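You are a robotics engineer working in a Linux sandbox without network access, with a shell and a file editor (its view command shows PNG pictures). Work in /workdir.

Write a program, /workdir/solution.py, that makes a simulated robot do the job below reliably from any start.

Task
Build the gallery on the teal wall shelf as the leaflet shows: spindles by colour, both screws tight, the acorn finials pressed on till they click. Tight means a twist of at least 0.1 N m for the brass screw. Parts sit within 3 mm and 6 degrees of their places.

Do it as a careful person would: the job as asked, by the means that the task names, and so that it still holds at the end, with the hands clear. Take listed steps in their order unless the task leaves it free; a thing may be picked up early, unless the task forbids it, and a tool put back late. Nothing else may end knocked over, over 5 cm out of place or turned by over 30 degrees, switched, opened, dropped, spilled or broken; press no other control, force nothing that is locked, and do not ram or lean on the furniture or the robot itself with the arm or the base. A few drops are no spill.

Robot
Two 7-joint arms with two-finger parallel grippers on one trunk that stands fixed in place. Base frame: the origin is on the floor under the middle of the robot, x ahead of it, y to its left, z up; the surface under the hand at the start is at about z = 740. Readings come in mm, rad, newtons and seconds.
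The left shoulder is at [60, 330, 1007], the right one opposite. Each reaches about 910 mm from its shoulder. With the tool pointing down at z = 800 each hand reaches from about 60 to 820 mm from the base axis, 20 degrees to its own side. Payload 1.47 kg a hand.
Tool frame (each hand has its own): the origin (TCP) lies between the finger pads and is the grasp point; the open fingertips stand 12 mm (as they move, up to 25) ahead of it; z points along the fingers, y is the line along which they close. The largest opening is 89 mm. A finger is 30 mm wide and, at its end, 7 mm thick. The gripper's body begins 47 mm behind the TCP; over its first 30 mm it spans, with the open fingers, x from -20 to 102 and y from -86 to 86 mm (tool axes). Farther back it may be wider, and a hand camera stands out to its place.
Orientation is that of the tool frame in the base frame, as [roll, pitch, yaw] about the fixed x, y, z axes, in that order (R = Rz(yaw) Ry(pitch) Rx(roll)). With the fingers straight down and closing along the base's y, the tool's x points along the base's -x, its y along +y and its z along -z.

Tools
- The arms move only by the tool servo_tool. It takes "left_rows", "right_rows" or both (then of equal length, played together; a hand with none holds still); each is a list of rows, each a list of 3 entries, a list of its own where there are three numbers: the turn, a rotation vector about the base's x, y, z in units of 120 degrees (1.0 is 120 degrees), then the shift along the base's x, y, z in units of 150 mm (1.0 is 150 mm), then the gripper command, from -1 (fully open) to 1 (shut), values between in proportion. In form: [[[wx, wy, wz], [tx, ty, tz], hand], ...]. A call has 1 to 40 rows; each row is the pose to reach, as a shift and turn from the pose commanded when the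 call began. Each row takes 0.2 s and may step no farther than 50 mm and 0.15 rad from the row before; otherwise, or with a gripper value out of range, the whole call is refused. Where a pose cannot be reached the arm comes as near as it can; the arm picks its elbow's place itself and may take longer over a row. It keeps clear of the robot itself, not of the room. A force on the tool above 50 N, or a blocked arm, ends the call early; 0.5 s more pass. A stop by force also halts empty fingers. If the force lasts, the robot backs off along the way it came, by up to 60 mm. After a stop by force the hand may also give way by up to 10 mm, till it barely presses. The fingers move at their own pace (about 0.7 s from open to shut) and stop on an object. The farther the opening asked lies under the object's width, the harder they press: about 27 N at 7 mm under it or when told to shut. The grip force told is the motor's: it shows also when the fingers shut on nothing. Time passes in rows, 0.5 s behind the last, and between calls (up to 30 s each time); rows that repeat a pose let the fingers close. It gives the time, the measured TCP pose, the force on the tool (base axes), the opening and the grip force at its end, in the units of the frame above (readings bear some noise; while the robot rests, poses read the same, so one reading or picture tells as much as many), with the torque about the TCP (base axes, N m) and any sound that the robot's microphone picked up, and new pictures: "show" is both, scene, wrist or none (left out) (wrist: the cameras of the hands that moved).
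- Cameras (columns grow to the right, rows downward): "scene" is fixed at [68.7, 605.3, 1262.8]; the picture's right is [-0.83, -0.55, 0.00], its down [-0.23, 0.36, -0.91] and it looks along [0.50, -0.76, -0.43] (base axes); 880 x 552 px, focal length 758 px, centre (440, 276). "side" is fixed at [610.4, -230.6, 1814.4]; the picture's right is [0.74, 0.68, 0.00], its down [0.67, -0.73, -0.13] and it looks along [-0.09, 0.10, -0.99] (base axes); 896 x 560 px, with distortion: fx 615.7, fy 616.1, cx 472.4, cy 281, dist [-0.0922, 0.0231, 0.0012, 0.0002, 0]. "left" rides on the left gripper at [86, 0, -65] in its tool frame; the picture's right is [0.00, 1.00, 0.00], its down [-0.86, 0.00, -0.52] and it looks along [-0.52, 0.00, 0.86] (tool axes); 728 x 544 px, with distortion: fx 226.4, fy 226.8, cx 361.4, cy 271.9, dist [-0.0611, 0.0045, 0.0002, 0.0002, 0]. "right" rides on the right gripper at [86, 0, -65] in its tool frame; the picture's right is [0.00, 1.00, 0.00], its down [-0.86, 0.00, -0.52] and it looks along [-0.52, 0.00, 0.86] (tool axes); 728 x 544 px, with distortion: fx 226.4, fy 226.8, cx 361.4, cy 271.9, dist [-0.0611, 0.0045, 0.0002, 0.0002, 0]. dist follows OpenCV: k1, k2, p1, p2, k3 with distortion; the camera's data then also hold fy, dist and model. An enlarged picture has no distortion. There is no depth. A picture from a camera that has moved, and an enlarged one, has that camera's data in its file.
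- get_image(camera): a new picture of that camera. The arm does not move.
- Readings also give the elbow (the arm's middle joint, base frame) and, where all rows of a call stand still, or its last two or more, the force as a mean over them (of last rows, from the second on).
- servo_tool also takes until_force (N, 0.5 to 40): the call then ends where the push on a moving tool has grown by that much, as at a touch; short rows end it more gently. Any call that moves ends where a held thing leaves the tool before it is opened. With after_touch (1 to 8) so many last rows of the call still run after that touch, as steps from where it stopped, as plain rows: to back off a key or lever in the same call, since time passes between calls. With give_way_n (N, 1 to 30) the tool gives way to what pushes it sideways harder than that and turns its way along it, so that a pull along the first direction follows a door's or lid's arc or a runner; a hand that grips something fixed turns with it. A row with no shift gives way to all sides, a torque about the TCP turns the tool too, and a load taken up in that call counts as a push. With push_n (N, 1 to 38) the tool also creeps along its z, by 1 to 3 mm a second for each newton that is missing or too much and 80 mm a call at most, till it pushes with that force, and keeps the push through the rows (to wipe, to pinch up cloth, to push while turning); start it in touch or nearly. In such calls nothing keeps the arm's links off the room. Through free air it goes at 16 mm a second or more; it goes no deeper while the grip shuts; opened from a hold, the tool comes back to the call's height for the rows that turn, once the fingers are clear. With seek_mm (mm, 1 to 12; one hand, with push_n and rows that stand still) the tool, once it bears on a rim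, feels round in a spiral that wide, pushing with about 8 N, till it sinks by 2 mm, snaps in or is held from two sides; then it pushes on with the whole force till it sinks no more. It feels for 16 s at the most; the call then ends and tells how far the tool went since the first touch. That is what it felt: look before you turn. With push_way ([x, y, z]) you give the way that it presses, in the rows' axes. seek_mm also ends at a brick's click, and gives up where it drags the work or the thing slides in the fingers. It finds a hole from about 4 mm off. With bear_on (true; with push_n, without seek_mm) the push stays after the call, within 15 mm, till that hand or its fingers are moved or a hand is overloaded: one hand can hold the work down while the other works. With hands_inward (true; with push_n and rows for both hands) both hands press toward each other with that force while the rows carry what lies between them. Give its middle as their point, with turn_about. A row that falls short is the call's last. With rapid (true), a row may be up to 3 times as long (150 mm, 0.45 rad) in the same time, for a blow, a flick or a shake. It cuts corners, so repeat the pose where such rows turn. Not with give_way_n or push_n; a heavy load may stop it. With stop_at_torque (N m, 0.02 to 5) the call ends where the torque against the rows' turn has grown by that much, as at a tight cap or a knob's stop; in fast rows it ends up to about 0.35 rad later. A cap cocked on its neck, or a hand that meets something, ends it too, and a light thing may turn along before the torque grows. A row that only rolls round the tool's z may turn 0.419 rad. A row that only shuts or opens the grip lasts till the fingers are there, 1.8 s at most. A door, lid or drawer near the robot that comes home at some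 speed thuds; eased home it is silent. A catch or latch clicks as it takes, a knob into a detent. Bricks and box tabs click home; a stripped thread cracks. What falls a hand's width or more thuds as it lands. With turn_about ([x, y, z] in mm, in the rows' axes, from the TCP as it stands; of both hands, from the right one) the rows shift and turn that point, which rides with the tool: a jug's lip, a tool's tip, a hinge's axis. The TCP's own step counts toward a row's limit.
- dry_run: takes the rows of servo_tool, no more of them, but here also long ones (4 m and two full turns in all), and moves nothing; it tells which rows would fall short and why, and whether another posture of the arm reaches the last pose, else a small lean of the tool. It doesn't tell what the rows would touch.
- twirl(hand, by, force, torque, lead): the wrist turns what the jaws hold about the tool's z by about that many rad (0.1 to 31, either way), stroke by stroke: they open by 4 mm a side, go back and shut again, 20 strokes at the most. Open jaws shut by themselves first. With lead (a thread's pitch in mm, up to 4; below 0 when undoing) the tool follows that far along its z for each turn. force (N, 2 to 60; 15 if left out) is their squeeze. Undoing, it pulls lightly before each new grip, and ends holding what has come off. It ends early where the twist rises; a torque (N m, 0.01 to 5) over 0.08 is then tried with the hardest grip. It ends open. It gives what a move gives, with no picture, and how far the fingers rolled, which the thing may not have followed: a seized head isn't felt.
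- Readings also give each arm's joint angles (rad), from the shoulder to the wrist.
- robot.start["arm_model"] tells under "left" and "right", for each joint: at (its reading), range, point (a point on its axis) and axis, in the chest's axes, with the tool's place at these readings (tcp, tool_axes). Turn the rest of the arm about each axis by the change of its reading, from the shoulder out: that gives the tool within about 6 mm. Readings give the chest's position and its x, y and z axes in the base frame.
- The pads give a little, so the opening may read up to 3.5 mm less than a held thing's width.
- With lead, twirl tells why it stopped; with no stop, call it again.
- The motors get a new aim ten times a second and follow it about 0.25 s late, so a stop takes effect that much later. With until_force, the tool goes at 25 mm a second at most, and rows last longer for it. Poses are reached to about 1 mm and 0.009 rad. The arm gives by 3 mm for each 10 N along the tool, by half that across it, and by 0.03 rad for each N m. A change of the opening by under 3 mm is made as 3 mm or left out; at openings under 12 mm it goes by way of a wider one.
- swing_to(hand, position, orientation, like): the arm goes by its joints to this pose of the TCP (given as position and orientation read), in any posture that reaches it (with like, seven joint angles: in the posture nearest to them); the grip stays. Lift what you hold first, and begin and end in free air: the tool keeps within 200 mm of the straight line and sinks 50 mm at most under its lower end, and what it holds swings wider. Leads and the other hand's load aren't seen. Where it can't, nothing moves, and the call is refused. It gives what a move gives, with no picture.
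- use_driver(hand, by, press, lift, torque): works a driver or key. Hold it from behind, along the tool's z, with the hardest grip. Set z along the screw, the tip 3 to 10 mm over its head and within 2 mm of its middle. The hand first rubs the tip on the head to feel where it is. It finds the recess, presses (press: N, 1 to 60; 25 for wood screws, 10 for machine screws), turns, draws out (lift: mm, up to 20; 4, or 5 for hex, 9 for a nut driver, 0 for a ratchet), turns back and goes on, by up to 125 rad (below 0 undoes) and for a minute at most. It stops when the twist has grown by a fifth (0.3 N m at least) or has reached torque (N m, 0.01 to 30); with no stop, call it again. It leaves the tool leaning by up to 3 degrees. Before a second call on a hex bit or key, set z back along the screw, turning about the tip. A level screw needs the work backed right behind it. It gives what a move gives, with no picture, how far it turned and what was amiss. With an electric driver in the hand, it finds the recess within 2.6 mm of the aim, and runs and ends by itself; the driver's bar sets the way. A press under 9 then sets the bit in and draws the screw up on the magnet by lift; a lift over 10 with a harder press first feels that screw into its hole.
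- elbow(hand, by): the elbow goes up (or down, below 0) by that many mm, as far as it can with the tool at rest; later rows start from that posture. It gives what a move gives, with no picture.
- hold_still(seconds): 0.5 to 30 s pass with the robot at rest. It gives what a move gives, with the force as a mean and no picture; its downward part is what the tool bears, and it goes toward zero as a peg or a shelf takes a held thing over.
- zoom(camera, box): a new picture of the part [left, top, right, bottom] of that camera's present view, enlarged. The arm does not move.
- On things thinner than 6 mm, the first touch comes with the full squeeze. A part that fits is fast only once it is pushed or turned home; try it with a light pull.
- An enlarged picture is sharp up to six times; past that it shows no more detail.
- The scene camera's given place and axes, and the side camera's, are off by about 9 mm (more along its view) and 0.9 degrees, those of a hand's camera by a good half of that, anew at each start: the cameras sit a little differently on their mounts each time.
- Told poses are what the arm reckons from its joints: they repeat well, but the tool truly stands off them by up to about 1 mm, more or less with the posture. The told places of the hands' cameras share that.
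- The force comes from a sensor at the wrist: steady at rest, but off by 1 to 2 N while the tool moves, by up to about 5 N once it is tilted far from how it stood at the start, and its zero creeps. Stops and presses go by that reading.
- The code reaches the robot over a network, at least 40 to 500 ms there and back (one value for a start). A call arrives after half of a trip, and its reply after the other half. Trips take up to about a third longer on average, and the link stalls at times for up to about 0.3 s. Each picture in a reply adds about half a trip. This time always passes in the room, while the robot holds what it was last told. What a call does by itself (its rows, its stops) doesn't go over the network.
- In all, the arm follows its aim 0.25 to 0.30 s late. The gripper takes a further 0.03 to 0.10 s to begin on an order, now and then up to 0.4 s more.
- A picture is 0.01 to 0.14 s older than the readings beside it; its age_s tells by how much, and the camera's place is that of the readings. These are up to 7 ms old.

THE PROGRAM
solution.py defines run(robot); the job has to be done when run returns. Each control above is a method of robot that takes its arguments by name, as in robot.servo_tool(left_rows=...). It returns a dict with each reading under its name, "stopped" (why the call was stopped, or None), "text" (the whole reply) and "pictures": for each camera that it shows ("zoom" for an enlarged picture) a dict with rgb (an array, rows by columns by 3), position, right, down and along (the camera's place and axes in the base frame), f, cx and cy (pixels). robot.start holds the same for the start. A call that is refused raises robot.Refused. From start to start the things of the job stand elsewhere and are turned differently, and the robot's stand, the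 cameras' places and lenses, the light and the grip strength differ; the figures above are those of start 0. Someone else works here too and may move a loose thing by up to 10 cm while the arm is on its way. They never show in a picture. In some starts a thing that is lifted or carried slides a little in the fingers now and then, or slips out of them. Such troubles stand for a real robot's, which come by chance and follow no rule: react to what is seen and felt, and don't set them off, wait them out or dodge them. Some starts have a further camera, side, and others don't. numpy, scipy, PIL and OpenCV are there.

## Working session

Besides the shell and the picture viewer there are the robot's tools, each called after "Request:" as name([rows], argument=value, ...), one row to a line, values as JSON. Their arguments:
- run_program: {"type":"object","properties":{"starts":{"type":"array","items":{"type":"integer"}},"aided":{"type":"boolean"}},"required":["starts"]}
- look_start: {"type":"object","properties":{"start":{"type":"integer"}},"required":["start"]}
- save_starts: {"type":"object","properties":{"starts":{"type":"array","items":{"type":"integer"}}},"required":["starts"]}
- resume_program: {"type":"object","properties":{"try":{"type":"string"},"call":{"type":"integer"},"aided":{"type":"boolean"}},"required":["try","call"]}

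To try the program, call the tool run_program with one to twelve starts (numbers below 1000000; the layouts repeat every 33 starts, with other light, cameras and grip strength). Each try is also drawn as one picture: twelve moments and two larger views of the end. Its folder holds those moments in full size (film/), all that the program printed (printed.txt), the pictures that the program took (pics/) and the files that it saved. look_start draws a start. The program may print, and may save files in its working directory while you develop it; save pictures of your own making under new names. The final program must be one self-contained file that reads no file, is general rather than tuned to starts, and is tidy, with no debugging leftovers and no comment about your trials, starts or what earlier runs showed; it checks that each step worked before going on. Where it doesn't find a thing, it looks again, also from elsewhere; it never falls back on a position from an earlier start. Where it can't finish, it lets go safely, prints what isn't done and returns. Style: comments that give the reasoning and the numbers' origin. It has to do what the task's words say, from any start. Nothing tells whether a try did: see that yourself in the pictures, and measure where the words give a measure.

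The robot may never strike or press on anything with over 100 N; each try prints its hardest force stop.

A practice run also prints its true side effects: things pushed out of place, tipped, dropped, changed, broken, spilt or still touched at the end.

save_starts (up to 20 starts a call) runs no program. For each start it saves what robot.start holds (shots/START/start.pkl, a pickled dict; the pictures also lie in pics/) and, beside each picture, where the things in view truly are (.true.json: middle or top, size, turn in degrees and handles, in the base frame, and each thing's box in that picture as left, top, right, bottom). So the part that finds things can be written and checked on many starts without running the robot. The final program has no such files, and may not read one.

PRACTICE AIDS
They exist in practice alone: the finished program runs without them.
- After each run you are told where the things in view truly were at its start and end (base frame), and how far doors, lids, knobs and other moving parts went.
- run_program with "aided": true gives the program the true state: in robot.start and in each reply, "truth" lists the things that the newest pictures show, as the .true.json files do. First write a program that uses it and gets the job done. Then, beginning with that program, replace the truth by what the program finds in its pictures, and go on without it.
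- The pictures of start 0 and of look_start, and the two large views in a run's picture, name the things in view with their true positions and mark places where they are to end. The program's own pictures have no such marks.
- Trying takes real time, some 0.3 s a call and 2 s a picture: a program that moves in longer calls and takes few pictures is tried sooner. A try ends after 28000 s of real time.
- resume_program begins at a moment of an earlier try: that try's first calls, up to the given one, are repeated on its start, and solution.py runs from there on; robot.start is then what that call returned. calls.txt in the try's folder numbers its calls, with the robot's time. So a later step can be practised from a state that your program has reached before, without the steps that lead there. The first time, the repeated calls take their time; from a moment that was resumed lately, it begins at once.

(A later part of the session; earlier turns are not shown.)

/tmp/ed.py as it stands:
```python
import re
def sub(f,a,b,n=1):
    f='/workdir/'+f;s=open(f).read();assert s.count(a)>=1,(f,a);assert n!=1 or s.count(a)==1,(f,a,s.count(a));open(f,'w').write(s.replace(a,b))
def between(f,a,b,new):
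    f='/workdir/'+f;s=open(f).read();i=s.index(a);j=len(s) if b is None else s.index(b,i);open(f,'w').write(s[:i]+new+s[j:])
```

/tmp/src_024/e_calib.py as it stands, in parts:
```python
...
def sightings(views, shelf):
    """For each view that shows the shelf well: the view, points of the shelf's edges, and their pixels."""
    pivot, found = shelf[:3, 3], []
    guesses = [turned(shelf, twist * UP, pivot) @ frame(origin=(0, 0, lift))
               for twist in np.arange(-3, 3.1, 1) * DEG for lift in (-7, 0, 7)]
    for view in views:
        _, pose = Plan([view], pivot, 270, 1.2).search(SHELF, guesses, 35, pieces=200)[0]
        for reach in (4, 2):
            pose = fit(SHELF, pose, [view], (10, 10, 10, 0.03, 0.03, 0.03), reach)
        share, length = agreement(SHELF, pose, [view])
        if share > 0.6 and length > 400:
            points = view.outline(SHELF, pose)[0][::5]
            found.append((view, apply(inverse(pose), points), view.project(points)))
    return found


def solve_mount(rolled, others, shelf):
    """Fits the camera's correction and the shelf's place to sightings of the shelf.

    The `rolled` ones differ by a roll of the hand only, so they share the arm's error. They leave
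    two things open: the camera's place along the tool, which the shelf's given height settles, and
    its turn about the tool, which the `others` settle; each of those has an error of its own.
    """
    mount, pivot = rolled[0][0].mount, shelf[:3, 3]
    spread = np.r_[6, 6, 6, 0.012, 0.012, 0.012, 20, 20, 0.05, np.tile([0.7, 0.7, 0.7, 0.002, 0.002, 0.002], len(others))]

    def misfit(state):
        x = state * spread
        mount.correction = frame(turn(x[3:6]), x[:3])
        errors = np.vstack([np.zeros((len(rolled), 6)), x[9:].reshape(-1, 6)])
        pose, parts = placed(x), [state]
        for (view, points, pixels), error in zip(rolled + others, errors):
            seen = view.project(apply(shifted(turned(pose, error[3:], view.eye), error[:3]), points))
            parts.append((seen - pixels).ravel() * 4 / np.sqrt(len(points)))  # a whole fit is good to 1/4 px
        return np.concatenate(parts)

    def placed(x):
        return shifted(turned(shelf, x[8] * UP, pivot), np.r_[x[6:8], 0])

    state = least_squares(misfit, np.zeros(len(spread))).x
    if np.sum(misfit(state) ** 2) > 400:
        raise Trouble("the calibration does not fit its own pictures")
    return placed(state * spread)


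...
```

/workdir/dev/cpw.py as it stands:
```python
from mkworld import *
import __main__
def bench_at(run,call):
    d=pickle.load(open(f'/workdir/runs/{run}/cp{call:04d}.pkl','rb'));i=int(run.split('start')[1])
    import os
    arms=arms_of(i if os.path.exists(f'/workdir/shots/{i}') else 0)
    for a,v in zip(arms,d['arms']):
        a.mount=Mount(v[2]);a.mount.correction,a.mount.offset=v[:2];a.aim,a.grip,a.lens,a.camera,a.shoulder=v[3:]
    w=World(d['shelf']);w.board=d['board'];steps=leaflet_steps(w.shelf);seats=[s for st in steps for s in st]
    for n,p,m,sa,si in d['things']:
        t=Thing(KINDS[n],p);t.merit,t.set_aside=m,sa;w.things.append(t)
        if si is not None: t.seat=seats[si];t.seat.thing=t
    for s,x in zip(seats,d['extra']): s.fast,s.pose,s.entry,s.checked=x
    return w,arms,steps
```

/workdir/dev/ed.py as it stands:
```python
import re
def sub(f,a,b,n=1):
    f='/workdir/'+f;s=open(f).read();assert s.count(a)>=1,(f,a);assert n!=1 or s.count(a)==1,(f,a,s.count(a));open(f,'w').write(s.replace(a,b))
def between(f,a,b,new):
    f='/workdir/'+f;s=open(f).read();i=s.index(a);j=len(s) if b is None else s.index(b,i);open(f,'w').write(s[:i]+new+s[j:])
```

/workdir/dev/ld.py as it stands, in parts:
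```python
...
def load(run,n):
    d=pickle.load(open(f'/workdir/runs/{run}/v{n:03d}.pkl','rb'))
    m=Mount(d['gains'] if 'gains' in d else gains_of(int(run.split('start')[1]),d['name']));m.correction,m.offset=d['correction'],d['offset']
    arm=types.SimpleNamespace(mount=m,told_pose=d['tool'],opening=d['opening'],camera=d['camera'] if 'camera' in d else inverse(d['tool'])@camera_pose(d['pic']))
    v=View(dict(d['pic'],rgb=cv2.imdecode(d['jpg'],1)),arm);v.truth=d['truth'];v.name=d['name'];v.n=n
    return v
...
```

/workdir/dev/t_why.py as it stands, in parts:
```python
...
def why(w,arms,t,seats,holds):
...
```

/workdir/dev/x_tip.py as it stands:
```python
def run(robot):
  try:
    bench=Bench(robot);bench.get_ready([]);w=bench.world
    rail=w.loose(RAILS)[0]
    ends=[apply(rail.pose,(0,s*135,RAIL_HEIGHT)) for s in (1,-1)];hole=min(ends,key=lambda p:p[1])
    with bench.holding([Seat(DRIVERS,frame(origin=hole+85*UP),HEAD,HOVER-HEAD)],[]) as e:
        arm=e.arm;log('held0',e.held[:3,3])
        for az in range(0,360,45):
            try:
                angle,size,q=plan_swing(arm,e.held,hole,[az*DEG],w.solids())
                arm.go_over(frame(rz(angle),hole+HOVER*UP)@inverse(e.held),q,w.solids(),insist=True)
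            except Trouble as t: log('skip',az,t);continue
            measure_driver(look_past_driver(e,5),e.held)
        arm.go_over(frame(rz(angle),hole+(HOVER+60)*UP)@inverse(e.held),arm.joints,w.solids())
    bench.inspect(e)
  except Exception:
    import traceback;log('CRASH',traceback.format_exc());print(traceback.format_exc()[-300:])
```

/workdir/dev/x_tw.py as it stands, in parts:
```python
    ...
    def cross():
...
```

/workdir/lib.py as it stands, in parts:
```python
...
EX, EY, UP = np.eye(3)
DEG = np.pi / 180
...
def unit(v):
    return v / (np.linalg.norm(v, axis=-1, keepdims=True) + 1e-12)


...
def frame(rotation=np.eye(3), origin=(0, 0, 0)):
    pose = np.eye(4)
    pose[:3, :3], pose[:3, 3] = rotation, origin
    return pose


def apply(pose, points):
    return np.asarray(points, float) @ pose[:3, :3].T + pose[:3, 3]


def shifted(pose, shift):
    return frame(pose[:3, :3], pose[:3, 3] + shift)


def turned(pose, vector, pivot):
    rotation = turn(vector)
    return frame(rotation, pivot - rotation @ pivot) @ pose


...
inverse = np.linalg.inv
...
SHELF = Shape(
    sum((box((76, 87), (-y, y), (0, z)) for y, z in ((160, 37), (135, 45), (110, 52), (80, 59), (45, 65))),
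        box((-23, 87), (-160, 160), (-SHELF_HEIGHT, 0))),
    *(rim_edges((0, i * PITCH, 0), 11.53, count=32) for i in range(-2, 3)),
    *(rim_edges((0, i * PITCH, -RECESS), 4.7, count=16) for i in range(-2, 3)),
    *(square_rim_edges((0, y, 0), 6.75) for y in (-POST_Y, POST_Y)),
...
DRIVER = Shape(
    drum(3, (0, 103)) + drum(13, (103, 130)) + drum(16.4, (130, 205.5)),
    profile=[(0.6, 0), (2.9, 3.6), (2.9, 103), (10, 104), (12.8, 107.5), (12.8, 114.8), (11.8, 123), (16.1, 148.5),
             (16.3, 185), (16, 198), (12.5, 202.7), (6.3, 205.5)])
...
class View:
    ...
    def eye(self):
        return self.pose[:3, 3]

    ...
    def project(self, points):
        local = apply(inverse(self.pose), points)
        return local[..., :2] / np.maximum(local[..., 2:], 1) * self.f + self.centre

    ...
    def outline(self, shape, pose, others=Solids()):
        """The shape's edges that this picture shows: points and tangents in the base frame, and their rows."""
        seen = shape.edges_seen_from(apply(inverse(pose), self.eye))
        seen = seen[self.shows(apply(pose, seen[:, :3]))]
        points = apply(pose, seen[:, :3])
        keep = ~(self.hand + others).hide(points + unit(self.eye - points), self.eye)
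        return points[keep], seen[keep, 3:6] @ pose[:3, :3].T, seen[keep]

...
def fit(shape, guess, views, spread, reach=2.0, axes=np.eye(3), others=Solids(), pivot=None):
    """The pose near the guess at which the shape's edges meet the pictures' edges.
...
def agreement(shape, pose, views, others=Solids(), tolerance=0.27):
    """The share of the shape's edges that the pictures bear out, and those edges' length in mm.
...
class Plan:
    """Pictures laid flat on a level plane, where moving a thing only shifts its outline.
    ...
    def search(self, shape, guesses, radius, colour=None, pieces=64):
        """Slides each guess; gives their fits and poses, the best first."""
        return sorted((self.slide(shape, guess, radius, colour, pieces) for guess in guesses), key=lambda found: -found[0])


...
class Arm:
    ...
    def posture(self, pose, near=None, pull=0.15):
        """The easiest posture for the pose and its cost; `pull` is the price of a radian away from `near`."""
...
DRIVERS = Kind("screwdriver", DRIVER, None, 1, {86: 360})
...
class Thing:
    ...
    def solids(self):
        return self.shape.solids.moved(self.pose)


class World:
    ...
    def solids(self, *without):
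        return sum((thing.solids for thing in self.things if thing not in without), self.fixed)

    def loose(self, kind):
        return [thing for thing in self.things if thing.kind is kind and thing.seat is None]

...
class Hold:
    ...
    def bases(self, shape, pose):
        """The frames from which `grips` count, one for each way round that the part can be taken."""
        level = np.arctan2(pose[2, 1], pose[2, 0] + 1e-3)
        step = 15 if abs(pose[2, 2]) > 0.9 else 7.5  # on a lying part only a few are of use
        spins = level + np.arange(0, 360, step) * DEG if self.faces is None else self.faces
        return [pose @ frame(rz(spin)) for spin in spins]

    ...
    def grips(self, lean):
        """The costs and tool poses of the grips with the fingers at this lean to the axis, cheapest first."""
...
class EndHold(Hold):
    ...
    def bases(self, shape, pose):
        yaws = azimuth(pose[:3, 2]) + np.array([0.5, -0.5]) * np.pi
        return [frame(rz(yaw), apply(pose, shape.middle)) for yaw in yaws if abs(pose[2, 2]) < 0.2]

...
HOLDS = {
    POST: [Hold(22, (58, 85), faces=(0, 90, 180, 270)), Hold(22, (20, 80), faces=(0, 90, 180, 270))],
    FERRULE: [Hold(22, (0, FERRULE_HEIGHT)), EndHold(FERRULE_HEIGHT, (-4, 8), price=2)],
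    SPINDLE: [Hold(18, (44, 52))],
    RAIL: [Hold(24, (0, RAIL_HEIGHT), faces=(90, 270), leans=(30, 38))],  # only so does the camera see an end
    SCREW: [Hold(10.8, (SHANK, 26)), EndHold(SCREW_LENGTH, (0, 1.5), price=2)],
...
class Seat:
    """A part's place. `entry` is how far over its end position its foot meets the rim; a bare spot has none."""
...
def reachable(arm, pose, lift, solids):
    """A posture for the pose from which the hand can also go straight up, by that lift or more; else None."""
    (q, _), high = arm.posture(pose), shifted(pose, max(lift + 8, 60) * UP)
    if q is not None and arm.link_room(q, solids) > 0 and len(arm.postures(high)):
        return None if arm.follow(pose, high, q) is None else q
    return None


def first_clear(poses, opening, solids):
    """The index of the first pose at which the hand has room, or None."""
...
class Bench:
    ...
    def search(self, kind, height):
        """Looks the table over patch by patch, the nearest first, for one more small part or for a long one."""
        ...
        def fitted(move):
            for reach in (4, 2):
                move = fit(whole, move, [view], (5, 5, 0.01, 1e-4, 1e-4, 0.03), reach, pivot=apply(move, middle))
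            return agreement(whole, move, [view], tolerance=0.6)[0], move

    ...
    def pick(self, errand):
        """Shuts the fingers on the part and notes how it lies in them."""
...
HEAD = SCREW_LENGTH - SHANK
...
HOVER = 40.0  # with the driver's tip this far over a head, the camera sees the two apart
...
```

View /workdir/pics/m.png

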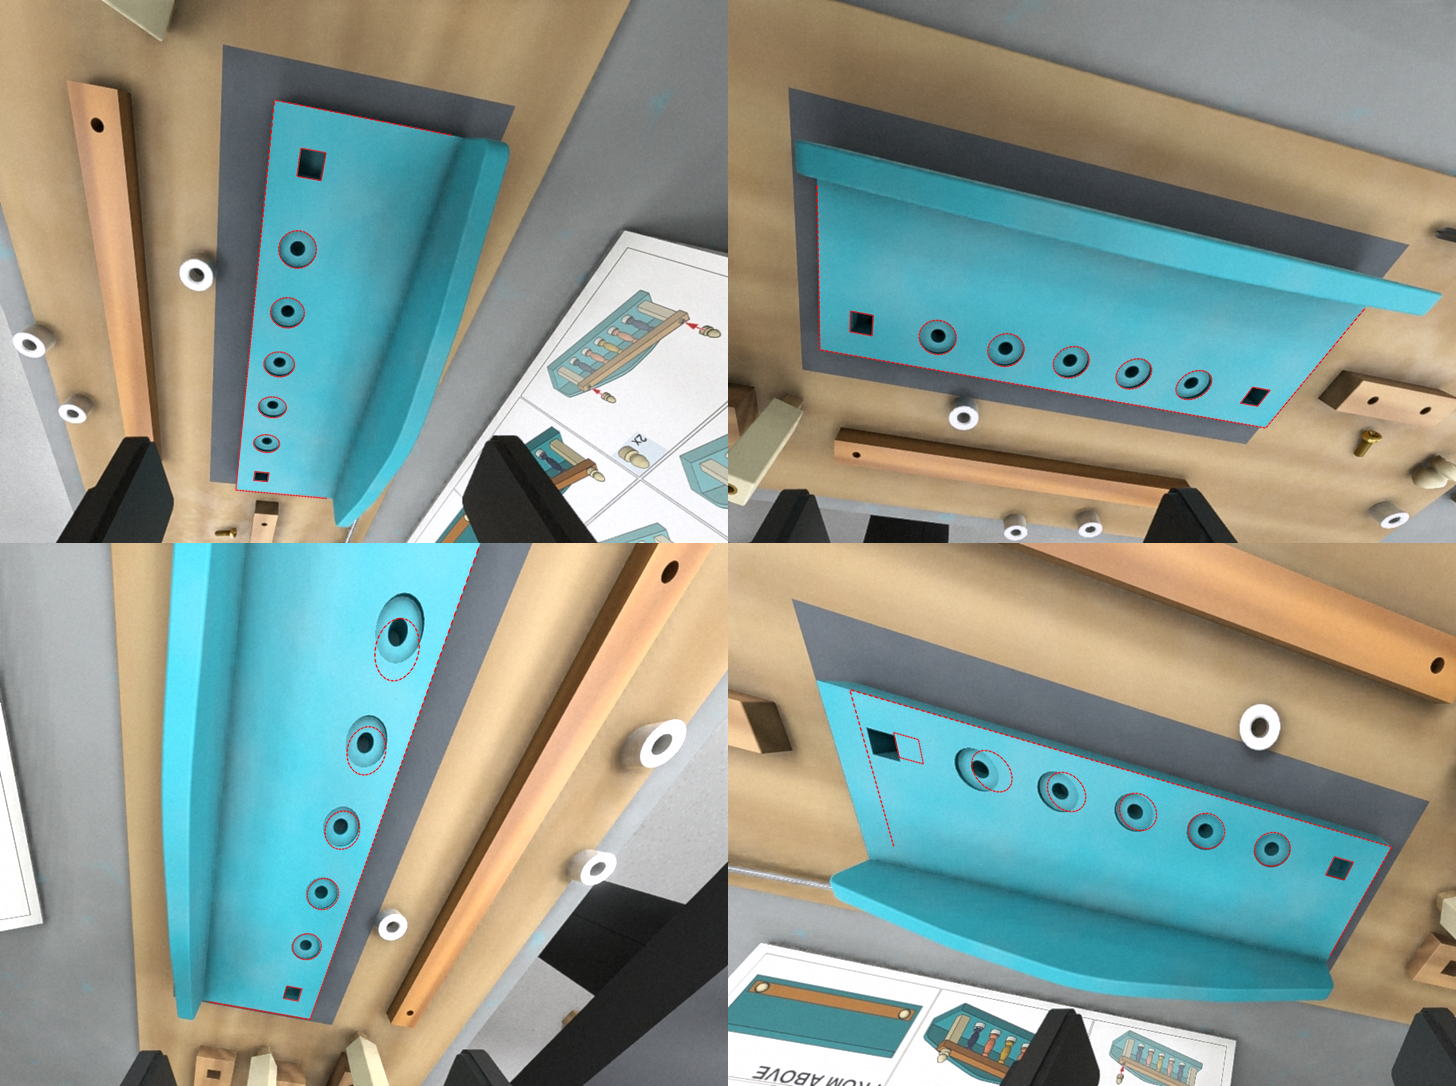

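```bash
cd /workdir/dev; cat > e6.py <<'E'
from ed import *
between('src/e_calib.py','    pivot, found = shelf[:3, 3], []','def solve_mount','''    def fitted(view, plan, lift):
        guesses = [shifted(turned(shelf, twist * UP, shelf[:3, 3]), lift * UP) for twist in np.arange(-3, 3.1, 1) * DEG]
        _, pose = plan.search(SHELF, guesses, 40, pieces=200)[0]
        for reach in (4, 2):
            pose = fit(SHELF, pose, [view], (10, 10, 10, 0.03, 0.03, 0.03), reach)
        return agreement(SHELF, pose, [view]), pose

    found = []
    for view in views:
        plan = Plan([view], shelf[:3, 3], 270, 1.2)
        for lift in (0, 8, -8, 16, -16, 24, -24):  # a camera's given place is worst along its view
            (share, length), pose = fitted(view, plan, lift)
            if share > 0.88 and length > 400:
                points = view.outline(SHELF, pose)[0][::5]
                found.append((view, apply(inverse(pose), points), view.project(points)))
                break
    return found


''')
sub('src/e_calib.py','spread = np.r_[6, 6, 6,','spread = np.r_[6, 6, 9,')
E
python3 e6.py; cd ..; python3 build.py dev/hooks.py dev/x_tip.py; cd dev; cat > t_c38.py <<'E'
from ld import *
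import glob,re,time
ag=lib.agreement;L=[]
def spy(*a,**k):
    r=ag(*a,**k);L.append(round(r[0],2));return r
lib.agreement=spy
for r in sorted(glob.glob('/workdir/runs/02[45]_*')):
    r=r.split('/')[-1];i=int(r.split('start')[1])
    import pickle
    try: shelf=pickle.load(open(sorted(glob.glob(f'/workdir/runs/024_start{i%33}/cp*')+glob.glob(f'/workdir/runs/023_start{i%33}/cp*'))[0],'rb'))['shelf']
    except IndexError: continue
    print(r,end=' ')
    for ns in (range(1,5),range(11,15)):
        vs=[load(r,n) for n in ns];m=vs[0].mount
        for v in vs: v.mount=m
        m.correction=np.eye(4);L.clear()
        S=sightings(vs,shelf)
        try: solve_mount(S,[],shelf);print(len(S),[float(x) for x in L],m.correction[:3,3].round(0),end=' | ')
        except Trouble as e: print(e,L,end=' | ')
    print()
E
python3 t_c38.py
```

```text
024_start0 4 [0.99, 1.0, 1.0, 0.92] [-4.  2. -3.] | 4 [0.97, 0.99, 1.0, 1.0] [-3. -3.  6.] | 
024_start1 4 [0.99, 1.0, 1.0, 1.0] [ 2. -3.  5.] | 4 [0.98, 1.0, 1.0, 1.0] [1. 1. 2.] | 
024_start10 4 [0.99, 1.0, 1.0, 1.0] [-6.  3.  1.] | 4 [0.98, 1.0, 1.0, 1.0] [1. 3. 3.] | 
024_start11 4 [0.99, 1.0, 0.98, 1.0] [ 0. -1.  6.] | 4 [0.99, 1.0, 1.0, 1.0] [-6. -1. -4.] | 
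024_start12 4 [0.99, 1.0, 0.95, 0.84, 0.73, 1.0] [ 0. -0. -5.] | 4 [0.99, 1.0, 1.0, 1.0] [-2.  4.  0.] | 
024_start14 4 [1.0, 1.0, 0.77, 1.0, 1.0] [ 1. -3.  7.] | 4 [0.79, 0.65, 0.98, 0.72, 0.72, 0.99, 0.8, 0.59, 0.99, 0.73, 0.5, 0.99] [ 2.  2. -9.] | 
024_start15 4 [0.99, 1.0, 1.0, 1.0] [1. 5. 8.] | 4 [0.99, 1.0, 1.0, 1.0] [ 2. -1. -0.] | 
024_start16 4 [0.99, 1.0, 1.0, 1.0] [-3. -4.  0.] | 4 [0.99, 1.0, 1.0, 1.0] [-4.  2.  3.] | 
024_start17 4 [0.99, 0.64, 1.0, 0.71, 1.0, 1.0] [-2. -3. 10.] | 4 [0.98, 1.0, 0.99, 0.99] [3. 1. 5.] | 
024_start18 4 [0.97, 0.96, 0.93, 0.89] [6. 4. 2.] | 4 [0.98, 1.0, 1.0, 1.0] [-1. -2. -1.] | 
024_start19 4 [0.99, 1.0, 0.8, 1.0, 1.0] [-5.  1. 12.] | 4 [0.99, 1.0, 1.0, 0.75, 0.56, 1.0] [-0.  3. -6.] | 
024_start7 4 [0.99, 1.0, 1.0, 1.0] [-3. -5. -2.] | 4 [0.98, 1.0, 1.0, 1.0] [-2.  1. -1.] | 
025_start34 4 [0.99, 1.0, 1.0, 1.0] [-1. -1. -1.] | 4 [0.98, 1.0, 1.0, 1.0] [ 5. -2. -2.] | 
025_start35 4 [0.99, 1.0, 1.0, 1.0] [ 1. -2.  2.] | 4 [0.99, 1.0, 1.0, 1.0] [-2. -2. -0.] | 
025_start36 4 [0.99, 1.0, 1.0, 1.0] [-2. -5.  2.] | 4 [0.99, 1.0, 1.0, 1.0] [-2.  0.  3.] | 
025_start38 4 [0.99, 1.0, 1.0, 0.74, 0.75, 1.0] [ 0. -2. -9.] | 4 [0.51, 0.99, 0.55, 1.0, 1.0, 0.65, 1.0] [-6. -3. 15.] | 
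025_start39 4 [0.99, 1.0, 1.0, 1.0] [-3. -2.  1.] | 4 [0.99, 1.0, 1.0, 0.89] [ 2. -1. -5.] | 
025_start43 4 [0.99, 1.0, 1.0, 1.0] [ 2.  4. -0.] | 4 [0.98, 0.99, 1.0, 1.0] [-6.  1.  7.] | 
025_start45 4 [0.66, 1.0, 0.7, 1.0, 1.0, 0.99] [-2.  4. 12.] | 4 [0.99, 1.0, 1.0, 1.0] [0. 0. 6.] | 
025_start47 4 [1.0, 1.0, 1.0, 1.0] [-3. -1.  2.] | 4 [0.98, 1.0, 1.0, 1.0] [ 0. -4.  1.] | 
025_start49 4 [0.99, 0.98, 1.0, 1.0] [2. 3. 5.] | 4 [0.99, 1.0, 1.0, 1.0] [-1.  1. -1.] | 
025_start51 4 [0.64, 0.65, 0.96, 0.63, 0.67, 1.0, 0.81, 0.53, 1.0, 0.74, 0.51, 1.0] [  1.   1. -11.] | 4 [0.96, 0.99, 1.0, 0.99] [-4.  2.  4.] | 
```

```bash
cd /workdir/dev; cat > e7.py <<'E'
from ed import *
between('src/e_calib.py','        plan = Plan([view], shelf[:3, 3], 270, 1.2)\n        for lift','def solve_mount','''        plan, tries = Plan([view], shelf[:3, 3], 270, 1.2), []
        for lift in (0, 8, -8, 16, -16, 24, -24):  # a camera's given place is worst along its view
            tries.append(fitted(view, plan, lift))
            (share, length), pose = max(tries, key=lambda option: option[0])
            if share > 0.96:
                break
        if share > 0.85 and length > 400:
            points = view.outline(SHELF, pose)[0][::5]
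            found.append((view, apply(inverse(pose), points), view.project(points)))
    return found


''')
E
python3 e7.py; cd ..; python3 build.py dev/hooks.py dev/x_tip.py; cd dev; cat > t_dv.py <<'E'
from cpw import *
from t_why import why
hold=HOLDS[DRIVER][0]
for r,c,mid,ax in (('024_start1',237,[823.29,-263.36,761.6],[0,-1,0.04]),('024_start18',447,[ 823.9,-412.1,762.26],[-0.01,-1,0.06])):
  w,arms,steps=bench_at(r,c)
  d=w.loose(DRIVERS)[0];print(r,c,d.middle,d.pose[:3,2],w.board_top)
  d.pose=turned(d.pose,np.cross(d.pose[:3,2],unit(np.array(ax))),d.middle);d.pose=shifted(d.pose,np.array(mid)-d.middle)
  for s in steps[4]:
    hook = Seat(DRIVERS, frame(origin=s.rim + UP), HEAD, HOVER - HEAD)
    e=plan(arms,d,[hook],w,arms);print(e and (e.cost,e.pick[:3,3]))
  why(w,arms,d,[hook],HOLDS[DRIVER])
  arm=arms[1]
  for lean in (68*DEG,75*DEG):
    for base in hold.bases(DRIVER,d.pose):
        tool=base@hold.grips(lean)[1][0]
        if -0.7<tool[2,1]<0.1 and tool[2,2]<0:
            q,c=arm.posture(tool)
            i=first_clear(base@hold.grips(lean)[1],38,w.solids(d)+d.solids)
            print(round(lean/DEG),tool[:3,3],'skew %.2f'%tool[2,1],c,i,None if i is None else (hold.grips(lean)[0][i].round(2),[reachable(arm,base@hold.grips(lean)[1][i],l,w.solids(d)) is not None for l in (0,70)]))
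E
python3 t_dv.py
```

```text
024_start1 237 [ 823.06 -263.27  762.33] [-0.01 -1.    0.07] 749.58595316261
None
None
right Hold lean 68 picks 1 places 8 high 534 534 room (np.float64(-1.1), 258, 1, (np.float64(15.0), np.float64(26.0), np.float64(23.0))) pick inf place None
right Hold lean 75 picks 1 places 8 high 523 523 room (np.float64(-0.7), 108, 1, (np.float64(12.0), np.float64(26.0), np.float64(24.0))) pick inf place None
68 [ 823.29 -319.16  773.73] skew -0.00 inf 18 (np.float64(0.04), [False, False])
68 [ 822.   -319.17  773.64] skew -0.13 inf 112 (np.float64(0.25), [False, False])
68 [ 820.73 -319.18  773.39] skew -0.26 0.8300839820238879 None None
68 [ 819.51 -319.2   772.98] skew -0.38 0.5634860774149366 None None
68 [ 818.35 -319.22  772.41] skew -0.50 0.5314924638341851 None None
68 [ 817.27 -319.25  771.69] skew -0.61 0.5825660286422061 None None
75 [ 823.29 -317.91  774.09] skew -0.00 inf 8 (np.float64(0.03), [False, False])
75 [ 821.95 -317.92  774.  ] skew -0.13 inf 32 (np.float64(0.06), [False, False])
75 [ 820.62 -317.93  773.74] skew -0.26 0.5806287624650792 None None
75 [ 819.35 -317.95  773.31] skew -0.38 0.4817793902878294 None None
75 [ 818.14 -317.97  772.71] skew -0.50 0.4548877643515057 None None
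75 [ 817.02 -318.    771.97] skew -0.61 0.4632617582216246 None None
024_start18 447 [ 823.33 -411.95  761.69] [-0.01 -1.    0.08] 749.1004025630372
None
None
right Hold lean 75 picks 1 places 11 high 523 523 room (np.float64(1.8), 108, 1, (np.float64(12.0), np.float64(26.0), np.float64(24.0))) pick inf place None
68 [ 823.34 -467.65  775.5 ] skew 0.00 inf 4 (np.float64(0.02), [False, False])
68 [ 822.05 -467.64  775.41] skew -0.13 inf 40 (np.float64(0.07), [False, False])
68 [ 820.79 -467.64  775.16] skew -0.26 inf 162 (np.float64(0.39), [False, False])
68 [ 819.56 -467.66  774.75] skew -0.38 0.9540657026557389 None None
68 [ 818.4  -467.68  774.18] skew -0.50 0.6029440438021386 None None
68 [ 817.32 -467.71  773.46] skew -0.61 0.6148619582813004 None None
75 [ 823.36 -466.39  775.84] skew 0.00 inf 0 (np.float64(0.0), [False, False])
75 [ 822.01 -466.38  775.75] skew -0.13 inf 14 (np.float64(0.04), [False, False])
75 [ 820.69 -466.39  775.49] skew -0.26 2.568864705265148 60 (np.float64(0.11), [False, False])
75 [ 819.41 -466.4   775.05] skew -0.38 0.5902583193473836 None None
75 [ 818.21 -466.42  774.46] skew -0.50 0.5244926727156669 None None
75 [ 817.08 -466.46  773.71] skew -0.61 0.5477444752193658 None None
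```

```bash
cd /workdir; wc -l src/*.py; ls runs | tail -5
```

```text
   101 src/a_head.py
   279 src/b_shapes.py
   295 src/c_vision.py
   427 src/d_arm.py
   140 src/e_calib.py
   295 src/f_world.py
   292 src/g_plan.py
   441 src/h_job.py
   196 src/i_screws.py
   161 src/j_run.py
  2627 total
025_start45
025_start47
025_start49
025_start51
col.pkl
```

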